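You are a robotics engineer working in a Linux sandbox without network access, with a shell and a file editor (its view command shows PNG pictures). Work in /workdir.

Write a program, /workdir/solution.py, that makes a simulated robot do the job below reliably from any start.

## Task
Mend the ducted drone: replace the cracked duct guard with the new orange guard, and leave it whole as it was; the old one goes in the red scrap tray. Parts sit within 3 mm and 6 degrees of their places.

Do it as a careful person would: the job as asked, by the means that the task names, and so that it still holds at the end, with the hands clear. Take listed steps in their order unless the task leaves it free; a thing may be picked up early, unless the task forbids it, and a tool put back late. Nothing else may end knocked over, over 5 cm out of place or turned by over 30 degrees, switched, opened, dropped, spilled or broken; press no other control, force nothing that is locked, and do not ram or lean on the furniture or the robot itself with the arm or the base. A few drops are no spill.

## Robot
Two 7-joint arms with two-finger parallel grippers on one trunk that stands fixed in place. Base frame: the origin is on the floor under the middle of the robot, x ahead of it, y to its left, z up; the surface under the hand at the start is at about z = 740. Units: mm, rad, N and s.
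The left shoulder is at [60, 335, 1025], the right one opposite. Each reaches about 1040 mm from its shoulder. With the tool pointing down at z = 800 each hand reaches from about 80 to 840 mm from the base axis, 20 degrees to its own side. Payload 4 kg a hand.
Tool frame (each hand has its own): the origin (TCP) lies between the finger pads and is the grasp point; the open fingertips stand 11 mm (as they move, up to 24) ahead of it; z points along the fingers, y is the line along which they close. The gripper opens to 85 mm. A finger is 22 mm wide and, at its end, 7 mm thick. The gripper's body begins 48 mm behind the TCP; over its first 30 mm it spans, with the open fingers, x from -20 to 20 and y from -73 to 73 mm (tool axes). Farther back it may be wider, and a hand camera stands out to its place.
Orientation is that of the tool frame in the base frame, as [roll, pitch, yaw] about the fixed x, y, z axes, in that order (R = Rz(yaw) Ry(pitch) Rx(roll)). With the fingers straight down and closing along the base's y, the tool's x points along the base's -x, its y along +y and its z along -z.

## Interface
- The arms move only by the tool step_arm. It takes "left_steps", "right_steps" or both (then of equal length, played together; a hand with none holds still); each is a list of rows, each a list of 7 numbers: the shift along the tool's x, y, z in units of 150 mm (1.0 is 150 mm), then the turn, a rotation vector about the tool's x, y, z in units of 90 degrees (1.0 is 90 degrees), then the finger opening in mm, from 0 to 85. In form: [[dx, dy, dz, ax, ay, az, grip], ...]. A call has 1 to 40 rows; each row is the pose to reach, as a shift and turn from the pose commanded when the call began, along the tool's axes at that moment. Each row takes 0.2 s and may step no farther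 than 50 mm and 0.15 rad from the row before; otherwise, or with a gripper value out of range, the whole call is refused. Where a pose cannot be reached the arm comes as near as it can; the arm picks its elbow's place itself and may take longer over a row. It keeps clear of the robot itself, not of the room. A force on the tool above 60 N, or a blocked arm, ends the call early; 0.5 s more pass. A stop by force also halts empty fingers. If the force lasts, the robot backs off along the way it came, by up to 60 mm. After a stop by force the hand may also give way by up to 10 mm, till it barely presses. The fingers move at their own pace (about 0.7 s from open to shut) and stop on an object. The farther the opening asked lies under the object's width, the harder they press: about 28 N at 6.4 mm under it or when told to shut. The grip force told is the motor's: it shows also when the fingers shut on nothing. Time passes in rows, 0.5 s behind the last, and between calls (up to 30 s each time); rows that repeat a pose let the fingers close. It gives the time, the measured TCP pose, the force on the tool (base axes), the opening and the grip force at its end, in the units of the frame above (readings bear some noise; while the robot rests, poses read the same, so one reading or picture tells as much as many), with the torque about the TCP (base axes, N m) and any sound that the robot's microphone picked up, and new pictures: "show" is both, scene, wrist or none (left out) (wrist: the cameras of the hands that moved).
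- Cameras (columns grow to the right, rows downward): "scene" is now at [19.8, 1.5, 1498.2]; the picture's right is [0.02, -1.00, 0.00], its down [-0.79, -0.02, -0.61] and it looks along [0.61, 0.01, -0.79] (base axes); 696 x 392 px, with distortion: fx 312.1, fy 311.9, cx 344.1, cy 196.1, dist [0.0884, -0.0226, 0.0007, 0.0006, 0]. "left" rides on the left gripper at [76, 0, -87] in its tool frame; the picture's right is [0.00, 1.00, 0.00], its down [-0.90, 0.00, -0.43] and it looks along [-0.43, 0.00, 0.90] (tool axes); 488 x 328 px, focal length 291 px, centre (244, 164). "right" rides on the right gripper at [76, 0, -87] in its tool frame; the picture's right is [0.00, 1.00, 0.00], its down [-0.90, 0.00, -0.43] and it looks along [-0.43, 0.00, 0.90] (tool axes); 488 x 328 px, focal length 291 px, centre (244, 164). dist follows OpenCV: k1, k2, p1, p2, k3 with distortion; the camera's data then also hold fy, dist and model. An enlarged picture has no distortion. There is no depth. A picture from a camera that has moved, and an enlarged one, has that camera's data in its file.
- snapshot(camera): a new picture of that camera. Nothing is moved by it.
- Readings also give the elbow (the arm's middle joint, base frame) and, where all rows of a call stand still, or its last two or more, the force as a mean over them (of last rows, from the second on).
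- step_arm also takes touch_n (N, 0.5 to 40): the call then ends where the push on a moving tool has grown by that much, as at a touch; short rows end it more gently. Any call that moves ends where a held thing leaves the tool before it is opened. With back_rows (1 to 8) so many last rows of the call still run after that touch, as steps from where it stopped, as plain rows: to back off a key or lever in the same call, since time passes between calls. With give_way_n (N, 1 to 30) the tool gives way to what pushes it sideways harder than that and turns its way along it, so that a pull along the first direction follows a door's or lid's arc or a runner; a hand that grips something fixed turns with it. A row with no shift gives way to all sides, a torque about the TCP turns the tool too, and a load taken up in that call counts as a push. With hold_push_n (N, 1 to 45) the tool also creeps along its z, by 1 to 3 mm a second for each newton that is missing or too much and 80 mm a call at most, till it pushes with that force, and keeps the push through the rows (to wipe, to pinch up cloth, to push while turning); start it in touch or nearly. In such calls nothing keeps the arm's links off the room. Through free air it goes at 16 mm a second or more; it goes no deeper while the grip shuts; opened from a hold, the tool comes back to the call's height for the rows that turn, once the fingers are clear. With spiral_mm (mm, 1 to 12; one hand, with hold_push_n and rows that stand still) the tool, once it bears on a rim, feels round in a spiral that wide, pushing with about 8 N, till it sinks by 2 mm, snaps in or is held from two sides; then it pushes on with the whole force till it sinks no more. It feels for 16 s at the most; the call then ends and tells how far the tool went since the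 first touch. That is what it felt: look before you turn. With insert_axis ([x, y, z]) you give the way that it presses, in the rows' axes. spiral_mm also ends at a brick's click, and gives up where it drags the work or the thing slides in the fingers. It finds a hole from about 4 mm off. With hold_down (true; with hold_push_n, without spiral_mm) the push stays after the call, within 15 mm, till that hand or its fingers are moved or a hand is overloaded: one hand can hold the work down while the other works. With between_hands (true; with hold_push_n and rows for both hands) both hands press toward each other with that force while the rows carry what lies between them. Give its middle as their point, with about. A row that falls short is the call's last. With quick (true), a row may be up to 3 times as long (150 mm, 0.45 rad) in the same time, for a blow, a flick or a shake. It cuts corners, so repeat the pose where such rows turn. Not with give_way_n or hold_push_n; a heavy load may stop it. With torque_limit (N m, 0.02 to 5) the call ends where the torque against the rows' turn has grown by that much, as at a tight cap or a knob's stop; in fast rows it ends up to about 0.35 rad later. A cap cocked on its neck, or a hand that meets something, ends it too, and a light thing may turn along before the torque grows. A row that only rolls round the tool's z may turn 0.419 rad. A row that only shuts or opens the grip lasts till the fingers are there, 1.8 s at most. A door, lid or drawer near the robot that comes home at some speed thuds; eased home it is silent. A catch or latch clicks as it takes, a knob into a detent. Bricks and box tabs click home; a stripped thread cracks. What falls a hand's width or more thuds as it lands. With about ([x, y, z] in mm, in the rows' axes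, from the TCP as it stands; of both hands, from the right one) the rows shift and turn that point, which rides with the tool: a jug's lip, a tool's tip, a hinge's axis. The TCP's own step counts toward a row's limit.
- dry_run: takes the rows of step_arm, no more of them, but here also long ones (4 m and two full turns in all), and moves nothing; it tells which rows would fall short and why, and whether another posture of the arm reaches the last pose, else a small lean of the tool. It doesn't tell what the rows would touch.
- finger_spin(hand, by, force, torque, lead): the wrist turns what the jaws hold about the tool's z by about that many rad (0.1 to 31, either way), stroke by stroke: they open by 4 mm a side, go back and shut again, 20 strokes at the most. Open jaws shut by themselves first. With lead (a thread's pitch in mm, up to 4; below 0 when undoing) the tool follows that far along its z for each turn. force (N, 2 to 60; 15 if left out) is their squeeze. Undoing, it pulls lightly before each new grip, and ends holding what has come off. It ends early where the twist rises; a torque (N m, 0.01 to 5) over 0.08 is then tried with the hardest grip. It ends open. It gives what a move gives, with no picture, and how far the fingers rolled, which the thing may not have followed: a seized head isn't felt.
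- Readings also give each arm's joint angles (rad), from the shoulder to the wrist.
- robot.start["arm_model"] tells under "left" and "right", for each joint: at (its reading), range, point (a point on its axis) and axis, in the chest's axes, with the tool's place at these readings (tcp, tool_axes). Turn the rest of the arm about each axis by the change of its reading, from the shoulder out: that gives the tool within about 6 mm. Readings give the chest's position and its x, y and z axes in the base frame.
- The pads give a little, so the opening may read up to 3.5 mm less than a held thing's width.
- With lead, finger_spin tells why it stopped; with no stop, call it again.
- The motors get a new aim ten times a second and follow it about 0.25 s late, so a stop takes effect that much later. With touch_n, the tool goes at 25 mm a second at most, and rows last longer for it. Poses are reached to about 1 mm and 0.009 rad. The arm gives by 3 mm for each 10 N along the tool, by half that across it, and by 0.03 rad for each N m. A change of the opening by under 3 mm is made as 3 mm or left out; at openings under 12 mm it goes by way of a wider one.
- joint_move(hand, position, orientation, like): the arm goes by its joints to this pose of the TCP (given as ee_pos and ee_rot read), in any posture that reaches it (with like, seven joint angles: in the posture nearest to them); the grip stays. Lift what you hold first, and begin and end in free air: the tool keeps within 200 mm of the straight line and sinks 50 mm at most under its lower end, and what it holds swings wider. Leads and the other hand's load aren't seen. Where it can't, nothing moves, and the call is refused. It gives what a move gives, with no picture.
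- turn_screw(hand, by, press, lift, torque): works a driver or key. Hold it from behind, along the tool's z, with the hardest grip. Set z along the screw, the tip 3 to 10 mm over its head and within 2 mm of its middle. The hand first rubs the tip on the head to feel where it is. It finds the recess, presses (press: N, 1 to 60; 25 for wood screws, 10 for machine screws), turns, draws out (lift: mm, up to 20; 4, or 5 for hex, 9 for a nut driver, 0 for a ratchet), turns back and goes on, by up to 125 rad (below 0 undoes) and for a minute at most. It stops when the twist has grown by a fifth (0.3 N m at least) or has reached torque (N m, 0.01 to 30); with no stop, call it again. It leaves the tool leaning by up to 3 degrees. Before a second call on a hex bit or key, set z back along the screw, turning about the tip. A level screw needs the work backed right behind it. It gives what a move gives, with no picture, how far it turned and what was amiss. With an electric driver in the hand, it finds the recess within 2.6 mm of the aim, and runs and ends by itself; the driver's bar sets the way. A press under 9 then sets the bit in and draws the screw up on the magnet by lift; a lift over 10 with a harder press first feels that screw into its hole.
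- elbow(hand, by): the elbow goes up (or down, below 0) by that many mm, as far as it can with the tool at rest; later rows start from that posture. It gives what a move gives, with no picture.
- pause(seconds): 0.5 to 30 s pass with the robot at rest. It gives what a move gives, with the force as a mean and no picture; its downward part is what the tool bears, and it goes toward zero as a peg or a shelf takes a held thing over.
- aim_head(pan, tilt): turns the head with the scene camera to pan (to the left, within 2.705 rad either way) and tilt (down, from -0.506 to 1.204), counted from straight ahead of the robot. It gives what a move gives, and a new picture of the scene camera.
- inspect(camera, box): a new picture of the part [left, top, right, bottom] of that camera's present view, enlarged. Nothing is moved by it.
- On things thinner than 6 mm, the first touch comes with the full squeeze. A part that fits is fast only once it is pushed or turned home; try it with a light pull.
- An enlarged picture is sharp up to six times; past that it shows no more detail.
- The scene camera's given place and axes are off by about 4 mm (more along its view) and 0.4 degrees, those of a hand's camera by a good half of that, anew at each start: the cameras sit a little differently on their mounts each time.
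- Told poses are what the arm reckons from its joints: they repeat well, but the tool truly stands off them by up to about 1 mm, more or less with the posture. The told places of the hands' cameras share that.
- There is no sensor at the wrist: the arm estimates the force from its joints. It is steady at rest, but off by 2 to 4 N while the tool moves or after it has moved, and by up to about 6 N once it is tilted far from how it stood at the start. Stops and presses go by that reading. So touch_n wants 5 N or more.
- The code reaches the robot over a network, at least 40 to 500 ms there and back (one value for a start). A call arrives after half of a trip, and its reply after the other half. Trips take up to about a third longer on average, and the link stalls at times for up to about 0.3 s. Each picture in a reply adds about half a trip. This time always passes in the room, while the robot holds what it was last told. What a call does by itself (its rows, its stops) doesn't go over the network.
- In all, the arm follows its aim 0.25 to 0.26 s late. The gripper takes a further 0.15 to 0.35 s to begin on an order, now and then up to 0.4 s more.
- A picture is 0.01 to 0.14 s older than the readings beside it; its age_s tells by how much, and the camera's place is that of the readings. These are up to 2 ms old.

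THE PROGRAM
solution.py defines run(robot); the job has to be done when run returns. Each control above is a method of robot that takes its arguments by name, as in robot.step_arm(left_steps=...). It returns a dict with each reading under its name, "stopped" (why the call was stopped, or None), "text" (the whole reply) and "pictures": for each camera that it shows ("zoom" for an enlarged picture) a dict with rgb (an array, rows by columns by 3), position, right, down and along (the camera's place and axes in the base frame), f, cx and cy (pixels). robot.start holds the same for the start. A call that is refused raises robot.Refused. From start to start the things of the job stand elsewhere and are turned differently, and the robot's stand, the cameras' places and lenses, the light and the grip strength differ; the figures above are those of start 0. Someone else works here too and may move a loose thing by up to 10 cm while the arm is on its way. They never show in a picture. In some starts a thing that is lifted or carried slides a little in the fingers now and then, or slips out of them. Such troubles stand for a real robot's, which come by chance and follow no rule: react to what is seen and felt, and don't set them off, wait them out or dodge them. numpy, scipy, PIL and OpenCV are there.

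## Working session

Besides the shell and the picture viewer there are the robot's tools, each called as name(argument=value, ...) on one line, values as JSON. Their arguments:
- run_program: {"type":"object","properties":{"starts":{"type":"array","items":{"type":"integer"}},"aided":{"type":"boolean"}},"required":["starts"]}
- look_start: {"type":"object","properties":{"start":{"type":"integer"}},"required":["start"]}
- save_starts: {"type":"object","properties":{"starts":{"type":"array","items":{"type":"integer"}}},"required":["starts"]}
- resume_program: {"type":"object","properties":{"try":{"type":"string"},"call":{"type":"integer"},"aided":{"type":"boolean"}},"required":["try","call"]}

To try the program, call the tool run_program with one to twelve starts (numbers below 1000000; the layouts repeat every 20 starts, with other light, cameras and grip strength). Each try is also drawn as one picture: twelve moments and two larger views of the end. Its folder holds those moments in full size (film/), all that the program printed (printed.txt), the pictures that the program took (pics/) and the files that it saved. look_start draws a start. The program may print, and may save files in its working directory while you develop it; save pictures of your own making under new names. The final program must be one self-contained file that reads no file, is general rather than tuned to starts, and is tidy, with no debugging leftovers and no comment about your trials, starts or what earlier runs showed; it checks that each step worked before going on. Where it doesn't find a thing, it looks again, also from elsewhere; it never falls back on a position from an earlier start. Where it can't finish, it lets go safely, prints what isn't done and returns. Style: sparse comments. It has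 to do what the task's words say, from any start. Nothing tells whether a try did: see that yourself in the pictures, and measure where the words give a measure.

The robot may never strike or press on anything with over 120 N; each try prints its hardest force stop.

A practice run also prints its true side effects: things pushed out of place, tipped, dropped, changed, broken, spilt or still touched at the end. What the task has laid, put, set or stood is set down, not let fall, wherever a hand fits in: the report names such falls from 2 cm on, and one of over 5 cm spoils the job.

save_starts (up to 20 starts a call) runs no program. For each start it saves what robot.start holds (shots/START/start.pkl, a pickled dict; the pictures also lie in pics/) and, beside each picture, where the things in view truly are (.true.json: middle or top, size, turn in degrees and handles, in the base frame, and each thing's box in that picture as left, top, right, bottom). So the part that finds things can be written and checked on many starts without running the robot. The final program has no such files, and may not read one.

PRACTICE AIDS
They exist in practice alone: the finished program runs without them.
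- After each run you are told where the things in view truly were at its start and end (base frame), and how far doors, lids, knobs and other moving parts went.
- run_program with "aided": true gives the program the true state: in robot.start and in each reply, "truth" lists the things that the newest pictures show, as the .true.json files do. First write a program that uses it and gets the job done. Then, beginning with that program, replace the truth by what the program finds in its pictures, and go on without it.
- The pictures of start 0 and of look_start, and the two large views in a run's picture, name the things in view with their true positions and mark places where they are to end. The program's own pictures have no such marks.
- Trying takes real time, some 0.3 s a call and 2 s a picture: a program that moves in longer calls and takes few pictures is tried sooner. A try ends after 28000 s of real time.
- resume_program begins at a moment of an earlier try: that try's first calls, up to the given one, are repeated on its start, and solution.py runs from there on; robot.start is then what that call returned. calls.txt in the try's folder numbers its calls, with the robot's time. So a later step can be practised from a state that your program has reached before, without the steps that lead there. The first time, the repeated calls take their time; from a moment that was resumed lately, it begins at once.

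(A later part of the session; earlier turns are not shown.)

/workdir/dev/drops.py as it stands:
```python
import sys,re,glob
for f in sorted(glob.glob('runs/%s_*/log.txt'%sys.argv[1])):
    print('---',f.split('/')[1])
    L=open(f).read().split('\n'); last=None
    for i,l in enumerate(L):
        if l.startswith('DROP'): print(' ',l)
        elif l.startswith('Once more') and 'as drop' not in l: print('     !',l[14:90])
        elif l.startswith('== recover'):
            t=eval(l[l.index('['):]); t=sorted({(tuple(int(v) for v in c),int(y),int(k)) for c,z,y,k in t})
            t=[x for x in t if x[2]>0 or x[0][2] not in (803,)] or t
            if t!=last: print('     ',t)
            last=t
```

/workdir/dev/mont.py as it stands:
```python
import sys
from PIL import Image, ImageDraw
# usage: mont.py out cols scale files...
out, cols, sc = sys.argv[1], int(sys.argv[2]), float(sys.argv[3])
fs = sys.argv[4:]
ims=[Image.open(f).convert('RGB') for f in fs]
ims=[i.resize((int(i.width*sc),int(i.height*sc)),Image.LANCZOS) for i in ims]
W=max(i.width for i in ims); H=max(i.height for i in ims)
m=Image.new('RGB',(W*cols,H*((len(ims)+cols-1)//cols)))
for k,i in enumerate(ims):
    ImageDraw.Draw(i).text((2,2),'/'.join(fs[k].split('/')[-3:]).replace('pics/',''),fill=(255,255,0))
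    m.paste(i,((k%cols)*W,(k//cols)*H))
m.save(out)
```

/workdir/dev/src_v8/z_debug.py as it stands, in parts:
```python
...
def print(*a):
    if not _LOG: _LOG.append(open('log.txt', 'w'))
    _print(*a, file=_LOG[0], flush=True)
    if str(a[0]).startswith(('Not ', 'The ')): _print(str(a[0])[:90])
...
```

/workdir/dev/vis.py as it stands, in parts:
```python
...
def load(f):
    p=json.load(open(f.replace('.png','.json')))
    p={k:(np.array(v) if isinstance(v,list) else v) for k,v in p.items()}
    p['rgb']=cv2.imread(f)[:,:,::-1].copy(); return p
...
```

```bash
cd /workdir; cut -c1-190 runs/032_start95/log.txt | head -70; python dev/drops.py 032 | cut -c1-170
```

```text
#1 t=2.4 joint l rows=0 p=[399.6, 380.5, 1000.1] F=[-0.8, 0.5, -0.5] op=85.0 gf=0.1 el=[117.0, 345.0, 1441.0] j7=2.768 
#2 t=4.6 step_ l rows=5 p=[399.8, 380.3, 1000.1] F=[-0.8, 0.3, -0.5] op=50.4 gf=0.0 el=[117.0, 345.0, 1441.0] j7=2.766 
   m1 @3 fingers+0 q=0.97 [402.38, 379.23, 1001.87, -150.11, 179.88] step=[-1.7, -2.21, -1.78, 0.0, -0.0, -0.0]  (1.0s)
#4 t=21.3 joint r rows=0 p=[400.3, -380.0, 1000.4] F=[-1.7, -1.4, -1.2] op=85.0 gf=0.0 el=[117.0, -342.0, 1442.0] j7=2.777 
#5 t=23.3 step_ r rows=5 p=[400.3, -380.0, 1000.4] F=[-1.6, -1.4, -1.2] op=50.0 gf=0.1 el=[117.0, -342.0, 1442.0] j7=2.777 
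   m2 @6 fingers+0 q=0.86 [400.07, -379.53, 999.74, 149.89, 179.79] step=[0.44, 0.29, 0.67, 0.0, -0.0, -0.0]  (0.8s)
== search drone
   m3 @8 drone+1 q=0.50 [616.59, -106.22, 782.85, 0.03, 0.47] step=[16.59, -106.22, 1.85, 0.47, -0.02, 0.03] TRUE [620.0, -110.0] z=748.0 yaw=-90.0 tilt=0 (12.6s)
== view_from_above right drone 
#9 t=30.2 step_ r rows=10 p=[617.8, -105.6, 903.9] F=[-0.3, -2.4, -0.6] op=85.0 gf=0.1 el=[355.0, -244.0, 1312.0] j7=2.674 
   m4 @10 drone+1 q=0.51 [618.57, -111.61, 778.34, 0.18, 0.36] step=[0.42, -5.11, -2.66, -0.21, 0.29, 0.15] TRUE [620.0, -110.0] z=748.0 yaw=-90.0 tilt=0 (1.4s)
   m5 @10 canopy+0 q=0.70 [618.33, -111.44, 799.03, 1.04, 0.28] step=[-0.34, 0.1, 0.6, 0.02, -0.08, 0.86] TRUE [620.0, -110.0] z=801.0 yaw=-90.0 tilt=0 (3.3s)
   m6 @10 green propeller+0 q=0.00 [573.78, -156.7, 792.73, 0.18, 0.36] step=[0.0, 0.0, 0.0, 0.0, 0.0, 0.0] TRUE [575.0, -72.0] z=795.0 yaw=-90.0 tilt=0 (2.4s)
   m7 @10 white propeller+0 q=0.43 [573.9, -156.95, 792.88, 29.58, 0.53] step=[0.11, -0.25, 0.16, -0.04, 0.18, 29.4] TRUE [575.0, -162.0] z=795.0 yaw=-90.0 tilt=0 (2.1s)
   m8 @10 green propeller+0 q=0.72 [573.56, -66.7, 792.4, 30.28, 0.46] step=[0.06, -0.0, -0.0, 0.02, 0.13, 30.1] TRUE [575.0, -72.0] z=795.0 yaw=-90.0 tilt=0 (2.4s)
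   m9 @10 white propeller+0 q=0.00 [573.5, -66.7, 792.4, 0.18, 0.36] step=[0.0, 0.0, 0.0, 0.0, 0.0, 0.0] TRUE [665.0, -72.0] z=795.0 yaw=-90.0 tilt=0 (2.3s)
   m10 @10 green propeller+0 q=0.64 [664.0, -156.66, 792.38, 30.54, 0.35] step=[0.22, -0.25, 0.11, -0.08, -0.08, 30.36] TRUE [665.0, -162.0] z=795.0 yaw=-90.0 tilt=0 (2.1s)
   m11 @10 white propeller+0 q=0.33 [663.91, -156.82, 792.29, 6.82, 0.44] step=[0.12, -0.41, 0.01, -0.07, 0.04, 6.65] TRUE [665.0, -72.0] z=795.0 yaw=-90.0 tilt=0 (2.7s)
   m12 @10 green propeller+0 q=0.00 [663.5, -66.42, 791.95, 0.18, 0.36] step=[0.0, 0.0, 0.0, 0.0, 0.0, 0.0] TRUE [575.0, -72.0] z=795.0 yaw=-90.0 tilt=0 (2.7s)
   m13 @10 white propeller+0 q=0.40 [663.61, -66.7, 792.03, 29.24, 0.27] step=[0.12, -0.29, 0.08, -0.02, -0.13, 29.06] TRUE [665.0, -72.0] z=795.0 yaw=-90.0 tilt=0 (2.8s)
== view_from_above right drone 
#11 t=36.2 step_ r rows=1 p=[610.7, -112.1, 928.3] F=[-1.0, -1.7, -1.2] op=85.0 gf=0.0 el=[343.0, -251.0, 1326.0] j7=2.679 
   m14 @12 drone+4 q=0.61 [618.54, -111.85, 778.57, 0.2, 0.26] step=[-0.03, -0.24, 0.24, -0.17, 0.19, 0.02] TRUE [620.0, -110.0] z=748.0 yaw=-90.0 tilt=0 (1.7s)
   m15 @12 green propeller+0 q=0.00 [573.74, -156.96, 792.86, 0.2, 0.26] step=[0.0, 0.0, 0.0, 0.0, 0.0, 0.0] TRUE [575.0, -72.0] z=795.0 yaw=-90.0 tilt=0 (2.8s)
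   m16 @12 white propeller+0 q=0.36 [573.81, -157.28, 792.96, 29.52, 0.31] step=[0.07, -0.32, 0.1, -0.01, 0.06, 29.32] TRUE [575.0, -162.0] z=795.0 yaw=-90.0 tilt=0 (1.9s)
   m17 @12 green propeller+0 q=0.00 [663.43, -66.65, 792.29, 0.2, 0.26] step=[0.0, 0.0, 0.0, 0.0, 0.0, 0.0] TRUE [575.0, -72.0] z=795.0 yaw=-90.0 tilt=0 (1.6s)
   m18 @12 white propeller+0 q=0.42 [663.52, -66.55, 792.41, 29.31, 0.16] step=[0.1, 0.1, 0.12, 0.01, -0.21, 29.12] TRUE [665.0, -72.0] z=795.0 yaw=-90.0 tilt=0 (1.8s)
== view_from_above right drone 
#13 t=40.0 step_ r rows=3 p=[625.1, -112.0, 887.6] F=[-3.8, -1.1, -0.6] op=85.0 gf=0.1 el=[364.0, -249.0, 1305.0] j7=2.688 
   m19 @14 drone+4 q=0.57 [618.8, -111.74, 778.91, 0.17, 0.25] step=[0.26, 0.11, 0.33, -0.24, 0.02, -0.02] TRUE [620.0, -110.0] z=748.0 yaw=-90.0 tilt=0 (1.7s)
   m20 @14 green propeller+0 q=0.00 [573.94, -156.82, 793.12, 0.17, 0.25] step=[0.0, 0.0, 0.0, 0.0, 0.0, 0.0] TRUE [575.0, -72.0] z=795.0 yaw=-90.0 tilt=0 (1.9s)
   m21 @14 white propeller+0 q=0.42 [574.22, -156.9, 793.26, 30.0, 0.29] step=[0.28, -0.09, 0.14, 0.02, 0.17, 29.83] TRUE [575.0, -162.0] z=795.0 yaw=-90.0 tilt=0 (2.2s)
   m22 @14 green propeller+0 q=0.00 [663.67, -66.54, 792.7, 0.17, 0.25] step=[0.0, 0.0, 0.0, 0.0, 0.0, 0.0] TRUE [575.0, -72.0] z=795.0 yaw=-90.0 tilt=0 (2.5s)
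   m23 @14 white propeller+0 q=0.40 [663.61, -66.76, 792.85, 29.76, 0.33] step=[-0.06, -0.22, 0.15, -0.02, -0.22, 29.58] TRUE [665.0, -72.0] z=795.0 yaw=-90.0 tilt=0 (2.4s)
Not done, as the drone's canopy and propellers are not all to be seen. Still to do: put the cracked guard in the scrap tray; put the orange guard on.
#15 t=43.4 joint l rows=0 p=[399.6, 380.1, 1000.2] F=[0.1, -0.3, 1.1] op=50.4 gf=0.1 el=[117.0, 345.0, 1441.0] j7=2.766 
#16 t=44.4 step_ r rows=2 p=[624.6, -112.6, 930.3] F=[0.2, -1.2, -1.2] op=85.0 gf=0.1 el=[354.0, -253.0, 1316.0] j7=2.693 
#17 t=47.3 joint r rows=0 p=[399.6, -380.0, 999.6] F=[-0.2, -0.4, -1.0] op=85.0 gf=0.0 el=[116.0, -345.0, 1442.0] j7=2.765 
--- 032_start83
     ! the white propeller slipped out of the fingers
      [((424, 44, 748), -105, 9)]
  DROP green propeller f=0.48 [-65.0, -80.0, 45.0]
      [((366, 184, 748), -90, 0), ((481, 1, 754), 81, 137)]
     ! the left hand has met something
      [((366, 184, 748), -90, 0), ((481, 2, 754), 81, 137)]
      [((204, 56, 748), -85, 0), ((366, 184, 748), -90, 0)]
     ! the green propeller is not to be seen
     ! the green propeller is not to be seen
     ! the green propeller is not to be seen
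     ! the green propeller is not to be seen
     ! the green propeller is not to be seen
--- 032_start84
  DROP orange guard f=0.53 [-45.0, 103.0, 77.0]
      [((608, 46, 780), 127, 14)]
  DROP white propeller f=0.78 [-22.0, 13.0, 43.0]
      [((485, -197, 748), -91, 0), ((653, -58, 810), -83, 9)]
  DROP green propeller f=0.61 [-115.0, 66.0, 43.0]
      [((547, -6, 751), -87, 21)]
--- 032_start85
  DROP canopy f=0.53 [-98.0, -16.0, 49.0]
      [((571, -25, 762), -96, 0)]
  DROP green propeller f=0.31 [-28.0, -87.0, 44.0]
      [((485, 24, 748), -90, 0), ((638, -93, 754), 150, 137)]
     ! the right hand has met something
      [((485, 24, 748), -90, 0), ((632, -81, 758), 175, 156)]
     ! the fingers met something on their way to the green propeller
      [((452, -188, 748), -54, 0), ((485, 24, 748), -90, 0)]
     ! the white propeller is not to be seen
      [((355, -244, 753), 57, 137), ((486, -116, 748), -90, 0)]
     ! the white propeller is not to be seen
     ! the white propeller is not to be seen
     ! the white propeller is not to be seen
     ! the white propeller is not to be seen
     ! the white propeller is not to be seen
     ! the white propeller is not to be seen
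     ! the white propeller is not to be seen
     ! the white propeller is not to be seen
--- 032_start86
  DROP orange guard f=0.52 [14.0, 121.0, 76.0]
      [((580, 159, 786), 112, 18)]
--- 032_start87
  DROP white propeller f=0.28 [-23.0, -18.0, 43.0]
      [((385, -116, 748), -91, 0), ((548, -48, 780), 2, 109)]
     ! the fingers met something on their way to the white propeller
      [((385, -116, 748), -91, 0), ((547, -47, 780), 6, 108)]
     ! the fingers met something on their way to the white propeller
      [((385, -116, 748), -91, 0), ((549, -47, 779), 16, 115)]
     ! the fingers met something on their way to the white propeller
      [((385, -116, 748), -91, 0), ((549, -47, 779), 17, 116)]
     ! the fingers met something on their way to the white propeller
      [((385, -116, 748), -91, 0), ((549, -47, 779), 18, 117)]
     ! the fingers met something on their way to the white propeller
      [((385, -116, 748), -91, 0), ((549, -47, 779), 16, 114)]
     ! the fingers met something on their way to the white propeller
      [((385, -116, 748), -91, 0), ((549, -47, 779), 17, 116)]
     ! the white propeller lies where no hand gets at it
     ! the white propeller lies where no hand gets at it
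--- 032_start88
  DROP orange guard f=0.80 [-7.0, 65.0, 76.0]
      [((556, 114, 794), -173, 25)]
--- 032_start89
  DROP canopy f=0.56 [-103.0, -28.0, 48.0]
      [((467, -38, 762), -80, 0)]
  DROP green propeller f=0.58 [-125.0, 88.0, 44.0]
      [((437, 73, 750), -79, 14)]
  DROP green propeller f=0.35 [-62.0, -49.0, 44.0]
      [((384, 104, 748), -89, 0), ((509, -60, 791), -130, 79)]
      [((313, -57, 748), 125, 0), ((384, 104, 748), -89, 0)]
     ! the fingers did not shut on the green propeller
      [((299, 21, 748), 124, 0), ((384, 104, 748), -89, 0)]
     ! the green propeller slipped out of the fingers
      [((298, 20, 748), 130, 0), ((384, 104, 748), -89, 0)]
  DROP cracked guard f=0.39 [2.0, -98.0, 77.0]
      [((569, -131, 789), -91, 14)]
  DROP white propeller f=0.88 [12.0, 16.0, 42.0]
      [((386, -136, 748), -91, 0), ((581, -3, 810), -91, 8)]
     ! the green propeller slipped out of the fingers
      [((384, 103, 748), -79, 0)]
  DROP white propeller f=0.31 [-142.0, -96.0, 44.0]
      [((437, -105, 749), -84, 11)]
--- 032_start90
     ! the left hand has met something
      [((485, 121, 755), -88, 4)]
     ! the canopy slipped out of the fingers
      [((485, 122, 754), -89, 0)]
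  DROP green propeller f=0.37 [-42.0, -73.0, 44.0]
      [((464, 184, 748), -90, 0), ((620, 11, 787), -96, 65)]
     ! the fingers did not shut on the green propeller
      [((464, 184, 748), -90, 0), ((621, 10, 787), -95, 68)]
     ! the fingers did not shut on the green propeller
      [((464, 184, 748), -90, 0), ((621, 11, 786), -96, 67)]
     ! the green propeller is no longer well held
      [((464, 184, 748), -90, 0), ((621, 11, 804), -95, 68)]
     ! the green propeller slipped out of the fingers
      [((464, 184, 748), -90, 0), ((612, 52, 774), -114, 113)]
     ! the fingers met something on their way to the green propeller
     ! the fingers met something on their way to the green propeller
     ! the fingers met something on their way to the green propeller
      [((464, 184, 748), -90, 0), ((613, 52, 774), -114, 113)]
     ! the fingers met something on their way to the green propeller
--- 032_start91
  DROP orange guard f=0.81 [-9.0, 52.0, 76.0]
      [((595, -6, 793), -179, 24)]
  DROP green propeller f=0.43 [-91.0, -123.0, 44.0]
      [((435, -27, 748), -89, 0), ((526, -192, 771), -48, 56)]
      [((432, 44, 748), 148, 0), ((435, -27, 748), -89, 0)]
--- 032_start95
```

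```bash
cd /workdir && python dev/mont.py /tmp/m.png 2 1.5 runs/032_start95/m007.jpg runs/032_start95/m013.jpg runs/032_start95/m021.jpg runs/032_start95/m023.jpg; for f in runs/03[12]_*/log.txt runs/029_*/log.txt; do echo -n "$(echo $f | cut -c6-17) "; awk '/== pick/{exit} /white propeller\+0/{print $6}' $f | cut -c3- | sort -n | tail -2 | tr '\n' ' '; echo; done | paste - - - -
```

```text
031_start18/ 24.94, 25.23, 	031_start19/ 24.81, 25.01, 	031_start66/ 25.71, 25.76, 	031_start69/ 23.5, 23.64, 
031_start72/ 74.08, 74.16, 	031_start75/ 74.67, 74.78, 	031_start76/ 24.23, 24.41, 	031_start78/ 23.98, 24.1, 
031_start79/ 25.59, 25.64, 	031_start80/ 24.71, 24.9, 	031_start81/ 25.43, 25.71, 	031_start82/ 25.06, 25.34, 
032_start83/ 25.93, 26.32, 	032_start84/ 25.1, 25.41, 	032_start85/ 24.24, 24.48, 	032_start86/ 25.03, 25.05, 
032_start87/ 25.16, 25.17, 	032_start88/ 24.99, 25.02, 	032_start89/ 24.13, 24.25, 	032_start90/ 25.14, 25.43, 
032_start91/ 75.32, 75.58, 	032_start95/ 73.9, 74.22, 	029_start66/ 25.36, 25.53, 	029_start67/ 24.64, 24.77, 
029_start68/ 23.87, 24.09, 	029_start69/ 23.58, 23.91, 	029_start70/ 24.41, 25.19, 	029_start71/ 73.82, 74.63, 
029_start72/ 73.95, 74.3, 	029_start73/ 23.93, 24.2, 	029_start74/ 25.06, 25.7, 	029_start75/ 
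029_start76/ 23.83, 24.09, 	029_start77/ 74.57, 74.83, 		
```

View /tmp/m.png

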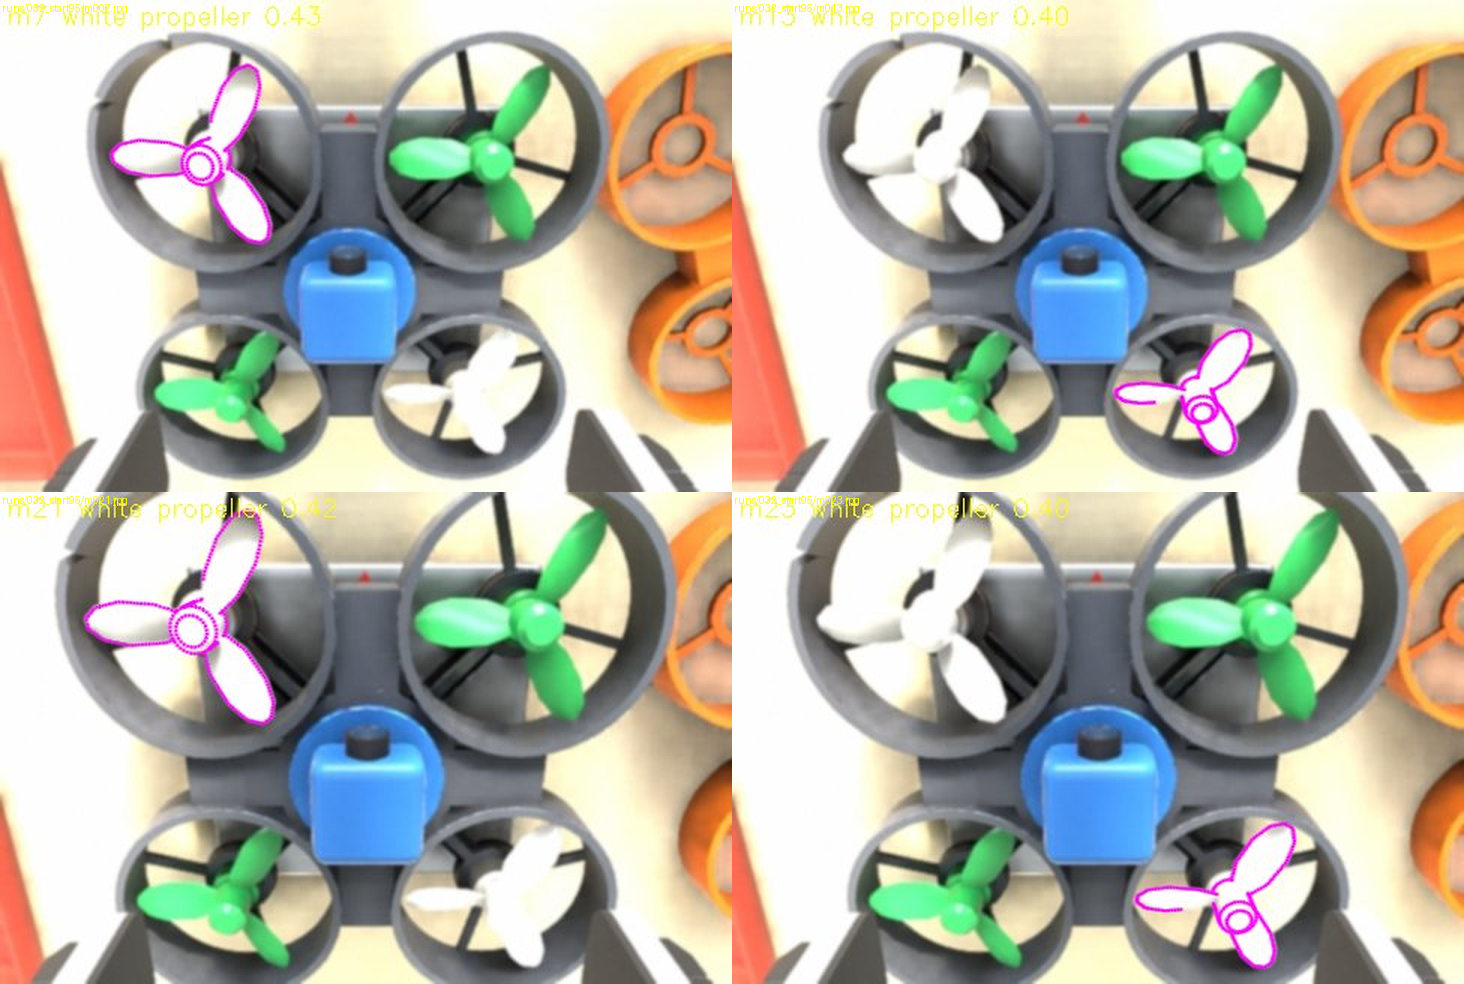

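save_starts(starts=[95,1000,1001,1002,1003,1004,1005,1006,1007,1008,1009,1010,1011,1012,1013,1014,1015,1016,1017,1018])

```text
shots/95: start.pkl, pics/000_scene.true.json, pics/000_right.true.json, pics/000_left.true.json
shots/1000: start.pkl, pics/000_scene.true.json, pics/000_right.true.json, pics/000_left.true.json
shots/1001: start.pkl, pics/000_scene.true.json, pics/000_right.true.json, pics/000_left.true.json
shots/1002: start.pkl, pics/000_scene.true.json, pics/000_right.true.json, pics/000_left.true.json
shots/1003: start.pkl, pics/000_scene.true.json, pics/000_right.true.json, pics/000_left.true.json
shots/1004: start.pkl, pics/000_scene.true.json, pics/000_right.true.json, pics/000_left.true.json
shots/1005: start.pkl, pics/000_scene.true.json, pics/000_right.true.json, pics/000_left.true.json
shots/1006: start.pkl, pics/000_scene.true.json, pics/000_right.true.json, pics/000_left.true.json
shots/1007: start.pkl, pics/000_scene.true.json, pics/000_right.true.json, pics/000_left.true.json
shots/1008: start.pkl, pics/000_scene.true.json, pics/000_right.true.json, pics/000_left.true.json
shots/1009: start.pkl, pics/000_scene.true.json, pics/000_right.true.json, pics/000_left.true.json
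shots/1010: start.pkl, pics/000_scene.true.json, pics/000_right.true.json, pics/000_left.true.json
shots/1011: start.pkl, pics/000_scene.true.json, pics/000_right.true.json, pics/000_left.true.json
shots/1012: start.pkl, pics/000_scene.true.json, pics/000_right.true.json, pics/000_left.true.json
shots/1013: start.pkl, pics/000_scene.true.json, pics/000_right.true.json, pics/000_left.true.json
shots/1014: start.pkl, pics/000_scene.true.json, pics/000_right.true.json, pics/000_left.true.json
shots/1015: start.pkl, pics/000_scene.true.json, pics/000_right.true.json, pics/000_left.true.json
shots/1016: start.pkl, pics/000_scene.true.json, pics/000_right.true.json, pics/000_left.true.json
shots/1017: start.pkl, pics/000_scene.true.json, pics/000_right.true.json, pics/000_left.true.json
shots/1018: start.pkl, pics/000_scene.true.json, pics/000_right.true.json, pics/000_left.true.json
```

```bash
cd /workdir && python - <<'E'
import glob,cv2,numpy as np,pickle
rows=[]
for f in sorted(glob.glob('runs/0[23]*_start*/')):
    for n in ('m001.jpg','m002.jpg'):
        pass
seen={}
for d in sorted(glob.glob('runs/0[123]*_start*/'),reverse=True):
    s=int(d.split('start')[1][:-1])
    if s in seen: continue
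    z=sorted(glob.glob(d+'pics/*_zoom.png'))
    if len(z)<5: continue
    sat=[]
    for f in z[:40]:
        im=cv2.imread(f); sat.append((im.min(2)>=250).mean())
    seen[s]=(round(max(sat),2),round(float(np.median(sat)),2))
print(sorted(seen.items(),key=lambda x:-x[1][0])[:15],len(seen))
for d in sorted(glob.glob('shots/*/start.pkl'),key=lambda d:int(d.split('/')[1])):
    P=pickle.load(open(d,'rb'))['pictures']
    print(d.split('/')[1],*[f"{k[0]}:{np.median(P[k]['rgb']):.0f}/{(P[k]['rgb'].min(2)>=250).mean():.2f}" for k in ('scene','left','right')],end=' | ')
E
```

```text
[(95, (np.float64(0.55), 0.21)), (15, (np.float64(0.03), 0.0)), (88, (np.float64(0.02), 0.0)), (76, (np.float64(0.01), 0.0)), (72, (np.float64(0.01), 0.0)), (62, (np.float64(0.01), 0.0)), (17, (np.float64(0.01), 0.0)), (3, (np.float64(0.01), 0.0)), (9, (np.float64(0.01), 0.0)), (91, (np.float64(0.0), 0.0)), (90, (np.float64(0.0), 0.0)), (89, (np.float64(0.0), 0.0)), (87, (np.float64(0.0), 0.0)), (86, (np.float64(0.0), 0.0)), (85, (np.float64(0.0), 0.0))] 67
0 s:122/0.00 l:117/0.00 r:139/0.00 | 1 s:130/0.00 l:155/0.00 r:154/0.00 | 2 s:120/0.00 l:152/0.00 r:145/0.00 | 3 s:153/0.00 l:174/0.00 r:181/0.00 | 4 s:129/0.00 l:144/0.00 r:146/0.00 | 5 s:129/0.00 l:138/0.00 r:144/0.00 | 6 s:120/0.00 l:136/0.00 r:105/0.00 | 7 s:138/0.00 l:155/0.00 r:149/0.00 | 8 s:149/0.00 l:162/0.00 r:152/0.00 | 9 s:144/0.00 l:162/0.00 r:165/0.00 | 10 s:125/0.00 l:146/0.00 r:132/0.00 | 11 s:143/0.00 l:157/0.00 r:146/0.00 | 12 s:151/0.00 l:171/0.00 r:156/0.00 | 13 s:121/0.00 l:123/0.00 r:129/0.00 | 14 s:123/0.00 l:127/0.00 r:137/0.00 | 15 s:153/0.01 l:173/0.00 r:164/0.00 | 16 s:122/0.00 l:152/0.00 r:141/0.00 | 17 s:142/0.00 l:175/0.00 r:151/0.00 | 18 s:115/0.00 l:136/0.00 r:114/0.00 | 19 s:134/0.00 l:158/0.00 r:156/0.00 | 95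 s:170/0.01 l:155/0.00 r:254/0.60 | 1000 s:134/0.00 l:141/0.00 r:153/0.00 | 1001 s:144/0.00 l:176/0.01 r:231/0.20 | 1002 s:115/0.00 l:127/0.00 r:125/0.00 | 1003 s:153/0.00 l:156/0.00 r:134/0.00 | 1004 s:135/0.00 l:133/0.00 r:137/0.00 | 1005 s:109/0.00 l:124/0.00 r:113/0.00 | 1006 s:144/0.00 l:172/0.00 r:174/0.00 | 1007 s:141/0.00 l:136/0.00 r:121/0.00 | 1008 s:147/0.00 l:140/0.00 r:164/0.03 | 1009 s:120/0.00 l:117/0.00 r:122/0.00 | 1010 s:106/0.00 l:102/0.00 r:133/0.00 | 1011 s:123/0.00 l:151/0.00 r:138/0.00 | 1012 s:156/0.00 l:175/0.00 r:168/0.00 | 1013 s:116/0.00 l:103/0.00 r:97/0.00 | 1014 s:126/0.00 l:147/0.00 r:151/0.01 | 1015 s:109/0.00 l:141/0.00 r:122/0.00 | 1016 s:136/0.00 l:125/0.00 r:128/0.00 | 1017 s:150/0.00 l:165/0.00 r:174/0.00 | 1018 s:150/0.00 l:156/0.00 r:136/0.00 | 
```

```bash
cd /workdir && python - <<'E'
import cv2,numpy as np,pickle
rows=[]
for s in (95,1001,1008):
    P=pickle.load(open(f'shots/{s}/start.pkl','rb'))['pictures']
    rows.append(np.hstack([cv2.resize(P['scene']['rgb'],(582,328)),P['left']['rgb'],P['right']['rgb']]))
cv2.imwrite('/tmp/m.png',np.vstack(rows)[:,:,::-1])
E
```

```text
(no output)
```

View /tmp/m.png

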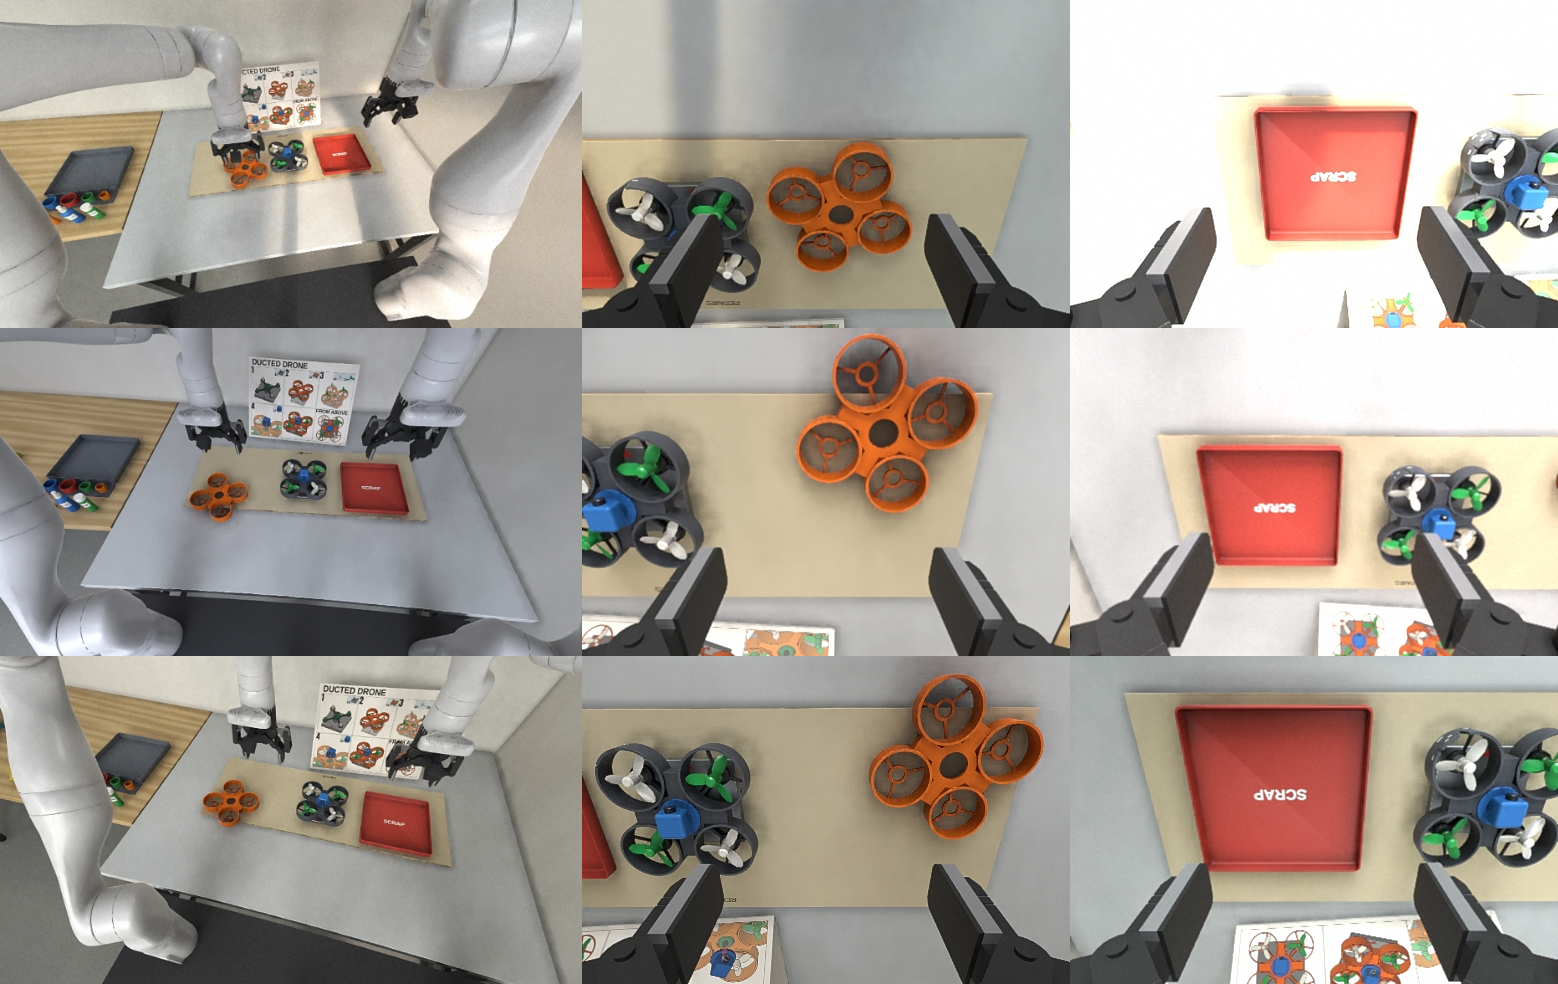

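```bash
cd /workdir && awk '/^DROP green/{p=1} p' runs/032_start83/log.txt | grep -v "^   m.*q=0.[0-5]" | cut -c1-200 | sed -n 1,75p | sed 's/el=\[[^]]*\]//; s/step=\[[^]]*\]//'
```

```text
DROP green propeller f=0.48 [-65.0, -80.0, 45.0]
!! Trouble in park : drop green propeller
Once more, as drop green propeller
== recover green propeller [([481.0, 1.0, 754.0], [723.0, 785.0], 81.0, 137), ([366.0, 184.0, 748.0], [740.0, 756.0], -90.0, 0), ([481.0, 1.0, 754.0], [723.0, 785.0], 81.0, 137), ([366.0, 184.0, 748.0
#105 t=221.4 step_ l rows=5 p=[505.8, 10.5, 856.9] F=[-1.2, -1.4, -1.6] op=12.0 gf=0.1  j7=2.375 
#106 t=223.5 step_ l rows=7 p=[506.0, 9.8, 907.6] F=[0.0, -0.7, -0.4] op=12.0 gf=0.2  j7=2.386 
== peer green propeller  
#107 t=225.2 step_ l rows=3 p=[476.4, 11.0, 988.0] F=[-0.5, -1.4, -0.7] op=85.1 gf=0.0  j7=2.351 
   m47 @108 green propeller+0 q=0.74 [482.48, -3.32, 753.4, -31.33, 41.97]  TRUE [481.0, 1.0] z=723.0 yaw=81.0 tilt=137 (17.8s)
   m48 @108 green propeller+0 q=0.91 [479.16, -0.98, 758.04, -31.41, 137.89]  TRUE [481.0, 1.0] z=723.0 yaw=81.0 tilt=137 (17.3s)
   m49 @108 green propeller+0 q=0.73 [482.51, -3.32, 753.3, -31.34, 41.95]  TRUE [481.0, 1.0] z=723.0 yaw=81.0 tilt=137 (1.2s)
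#109 t=237.3 step_ l rows=6 p=[475.0, -42.9, 909.0] F=[-1.7, -1.0, -0.2] op=85.1 gf=0.2  j7=2.264 
#111 t=238.9 step_ l rows=3 p=[474.0, 37.3, 909.9] F=[-1.1, -1.8, -0.8] op=85.1 gf=0.1  j7=2.365 
   m50 @112 green propeller+0 q=0.98 [477.44, -1.06, 761.25, -31.24, 136.85]  TRUE [481.0, 1.0] z=723.0 yaw=81.0 tilt=137 (6.6s)
   m51 @112 green propeller+0 q=0.72 [480.8, -3.38, 756.83, -31.34, 43.38]  TRUE [481.0, 1.0] z=723.0 yaw=81.0 tilt=137 (1.6s)
== pick_fallen left green propeller
   grip over [496.43, -12.37, 787.19, 146.37, 16.99] part [477.44, -1.06, 761.25, -31.24, 136.85] blocked 35 0.4s
#113 t=243.5 step_ l rows=1 p=[474.1, 37.5, 925.4] F=[-1.8, -1.0, -1.1] op=85.1 gf=0.1  j7=2.367 
#114 t=251.4 joint l rows=0 p=[509.9, -19.2, 926.0] F=[0.4, -1.0, -1.7] op=85.1 gf=0.1  j7=-0.047 
#115 t=253.5 step_ l rows=5 p=[508.7, -18.6, 865.5] F=[-0.3, -1.6, -1.7] op=23.9 gf=0.1  j7=-0.044 
#116 t=255.6 step_ l rows=7 p=[510.2, -18.6, 834.6] F=[-1.2, -2.5, -0.3] op=23.9 gf=0.1  j7=-0.04 
   m52 @117 green propeller+0 q=0.69 [473.44, -1.62, 761.78, -31.04, 138.17]  TRUE [481.0, 1.0] z=723.0 yaw=81.0 tilt=137 (2.4s)
#118 t=257.7 step_ l rows=1 p=[504.1, -18.7, 825.2] F=[0.8, -1.1, 0.1] op=23.9 gf=0.1  j7=-0.045 
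#119 t=260.4 step_ l rows=10 p=[493.7, -14.9, 788.8] F=[-0.6, -3.8, 1.4] op=23.9 gf=0.1  j7=-0.045 
#120 t=261.2 step_ l rows=1 p=[493.4, -14.5, 788.9] F=[-0.2, -5.8, 2.7] op=23.6 gf=0.1  j7=-0.044 
#121 t=262.1 step_ l rows=1 p=[493.1, -14.2, 789.1] F=[0.7, -7.1, 5.9] op=23.6 gf=0.1  j7=-0.044 
#122 t=262.9 step_ l rows=1 p=[493.1, -14.1, 789.0] F=[0.7, -8.0, 8.1] op=23.6 gf=0.2  j7=-0.042 
#123 t=263.8 step_ l rows=1 p=[493.3, -14.0, 788.7] F=[-0.3, -8.8, 11.1] op=23.6 gf=0.0  j7=-0.042 
!! Trouble in pick_fallen : the left hand has met something
Once more, as the left hand has met something
== recover green propeller [([481.0, 2.0, 754.0], [723.0, 785.0], 81.0, 137), ([366.0, 184.0, 748.0], [740.0, 756.0], -90.0, 0), ([481.0, 2.0, 754.0], [723.0, 785.0], 81.0, 137), ([366.0, 184.0, 748.0
#126 t=267.1 step_ l rows=5 p=[492.5, -16.0, 790.7] F=[-2.5, -3.9, 1.0] op=35.5 gf=0.1  j7=-0.049 
#127 t=269.2 step_ l rows=7 p=[505.5, -16.6, 827.1] F=[-1.5, -1.8, -2.7] op=35.5 gf=0.0  j7=-0.044 
== peer green propeller  
#128 t=271.2 step_ l rows=3 p=[508.0, -15.7, 920.1] F=[1.7, -0.3, -0.9] op=35.9 gf=0.1  j7=-0.054 
#129 t=280.1 joint l rows=0 p=[400.3, 379.7, 999.8] F=[0.2, -1.4, -1.2] op=35.9 gf=0.0  j7=2.758 
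#130 t=282.8 step_ r rows=10 p=[449.6, -4.6, 986.3] F=[0.1, 0.0, 0.4] op=85.1 gf=0.1  j7=2.311 
   m53 @131 green propeller+0 q=0.76 [480.7, -2.36, 753.17, -31.46, 42.29]  TRUE [481.0, 2.0] z=723.0 yaw=81.0 tilt=137 (12.4s)
   m54 @131 green propeller+0 q=0.93 [477.61, 0.01, 757.07, -31.53, 137.73]  TRUE [481.0, 2.0] z=723.0 yaw=81.0 tilt=137 (11.2s)
   m55 @131 green propeller+0 q=0.77 [480.74, -2.35, 753.06, -31.46, 42.25]  TRUE [481.0, 2.0] z=723.0 yaw=81.0 tilt=137 (1.6s)
#132 t=294.0 step_ r rows=6 p=[470.1, -42.8, 908.8] F=[-0.3, 1.8, 1.0] op=85.1 gf=0.1  j7=2.375 
#134 t=295.3 step_ r rows=2 p=[470.9, 37.4, 909.4] F=[-0.2, -0.9, 0.5] op=85.1 gf=0.1  j7=2.255 
   m56 @135 green propeller+0 q=0.72 [475.84, -0.46, 761.21, -32.27, 135.66]  TRUE [481.0, 2.0] z=723.0 yaw=81.0 tilt=137 (5.5s)
   m58 @135 green propeller+0 q=0.72 [475.83, -0.46, 761.23, -32.27, 135.66]  TRUE [481.0, 2.0] z=723.0 yaw=81.0 tilt=137 (9.7s)
   m59 @135 green propeller+0 q=0.72 [475.84, -0.46, 761.18, 79.49, 135.63]  TRUE [481.0, 2.0] z=723.0 yaw=81.0 tilt=137 (9.4s)
   m60 @135 green propeller+0 q=0.71 [475.73, -0.47, 761.28, 79.44, 135.59]  TRUE [481.0, 2.0] z=723.0 yaw=81.0 tilt=137 (11.8s)
   m61 @135 green propeller+0 q=0.72 [475.84, -0.46, 761.21, -32.27, 135.66]  TRUE [481.0, 2.0] z=723.0 yaw=81.0 tilt=137 (14.2s)
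== pick_fallen left green propeller
   grip over [489.33, -8.78, 788.01, 147.03, 8.37] part [475.83, -0.46, 761.23, -32.27, 135.66] blocked 28 1.0s
#136 t=318.4 step_ r rows=1 p=[470.8, 36.5, 929.9] F=[-1.2, 0.9, 0.4] op=85.1 gf=0.0  j7=2.262 
#137 t=321.1 joint r rows=0 p=[399.9, -380.0, 999.7] F=[-0.1, 0.9, 0.8] op=85.1 gf=0.0  j7=2.766 
#138 t=330.9 joint l rows=0 p=[483.9, -3.8, 925.3] F=[-0.9, -0.7, -1.4] op=35.9 gf=0.1  j7=-0.084 
#139 t=332.3 step_ l rows=4 p=[483.5, -5.2, 865.5] F=[-0.2, 0.5, -0.1] op=23.9 gf=0.0  j7=-0.096 
#140 t=334.2 step_ l rows=6 p=[483.3, -4.2, 838.2] F=[-0.7, 0.2, -0.3] op=23.9 gf=0.0  j7=-0.082 
   m63 @141 green propeller+0 q=0.86 [475.09, -2.44, 762.19, -31.32, 137.67]  TRUE [481.0, 2.0] z=723.0 yaw=81.0 tilt=137 (3.0s)
#142 t=336.3 step_ l rows=1 p=[486.3, -7.5, 829.3] F=[-1.7, 0.7, -1.6] op=23.9 gf=0.0  j7=-0.07 
#143 t=339.2 step_ l rows=11 p=[489.4, -11.0, 790.4] F=[-3.1, 0.7, 2.7] op=23.9 gf=0.0  j7=-0.073 
#144 t=340.1 step_ l rows=1 p=[489.6, -11.4, 789.3] F=[-3.6, 1.5, 5.3] op=23.9 gf=0.0  j7=-0.082 
#145 t=340.9 step_ l rows=1 p=[489.4, -11.4, 788.9] F=[-3.2, 0.1, 4.4] op=23.9 gf=0.0  j7=-0.08 
#146 t=343.4 step_ l rows=6 p=[487.3, -13.7, 788.0] F=[-4.8, -2.4, 3.0] op=1.1 gf=29.5  j7=-0.072 
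#147 t=346.5 step_ l rows=12 p=[489.9, -10.3, 794.0] F=[-0.3, 0.3, -0.6] op=0.8 gf=28.4  j7=-0.075 
#148 t=347.9 step_ l rows=4 p=[489.8, -10.9, 808.4] F=[0.3, -0.2, -0.4] op=0.8 gf=29.5  j7=-0.077 
== turn_up left green propeller
#149 t=350.1 step_ l rows=4 p=[490.2, -10.5, 937.7] F=[0.4, 0.1, -0.1] op=0.8 gf=29.5  j7=-0.084 
#150 t=356.7 joint l rows=0 p=[388.1, -24.2, 920.7] F=[0.6, -0.6, -2.1] op=0.0 gf=29.6  j7=-2.011 stopped (left hand): the held thing left the tool; the commanded pose is now t
#151 t=361.6 step_ l rows=21 p=[369.1, -17.2, 810.3] F=[-1.9, 1.5, -2.6] op=0.0 gf=30.1  j7=-2.306 
#152 t=364.5 step_ l rows=11 p=[370.3, -15.6, 789.4] F=[-0.3, 1.0, -3.6] op=0.0 gf=29.9  j7=-2.236 
#153 t=366.7 step_ l rows=6 p=[370.3, -15.6, 789.5] F=[-0.3, 1.0, -3.3] op=23.9 gf=0.0  j7=-2.236 
#154 t=369.6 step_ l rows=11 p=[370.2, 29.6, 834.4] F=[-1.2, 0.7, -3.9] op=23.9 gf=0.1  j7=-2.339 
#155 t=371.0 step_ l rows=3 p=[370.0, 29.7, 930.3] F=[-1.0, 1.2, -3.2] op=23.9 gf=0.1  j7=-2.745 
#156 t=387.6 joint l rows=0 p=[399.8, 380.4, 999.9] F=[-1.8, 0.2, -0.8] op=23.9 gf=0.0  j7=2.758 
== recover green propeller [([204.0, 56.0, 748.0], [740.0, 756.0], -85.0, 0), ([366.0, 184.0, 748.0], [740.0, 756.0], -90.0, 0), ([204.0, 56.0, 748.0], [740.0, 756.0], -85.0, 0), ([366.0, 184.0, 748.0
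== peer green propeller  
#159 t=391.3 step_ r rows=9 p=[360.6, -36.5, 988.5] F=[0.2, -0.1, 1.5] op=85.1 gf=0.1  j7=2.217 
#161 t=413.6 step_ r rows=6 p=[386.4, -75.4, 910.4] F=[0.2, -1.1, 1.7] op=85.1 gf=0.0  j7=2.3 
```

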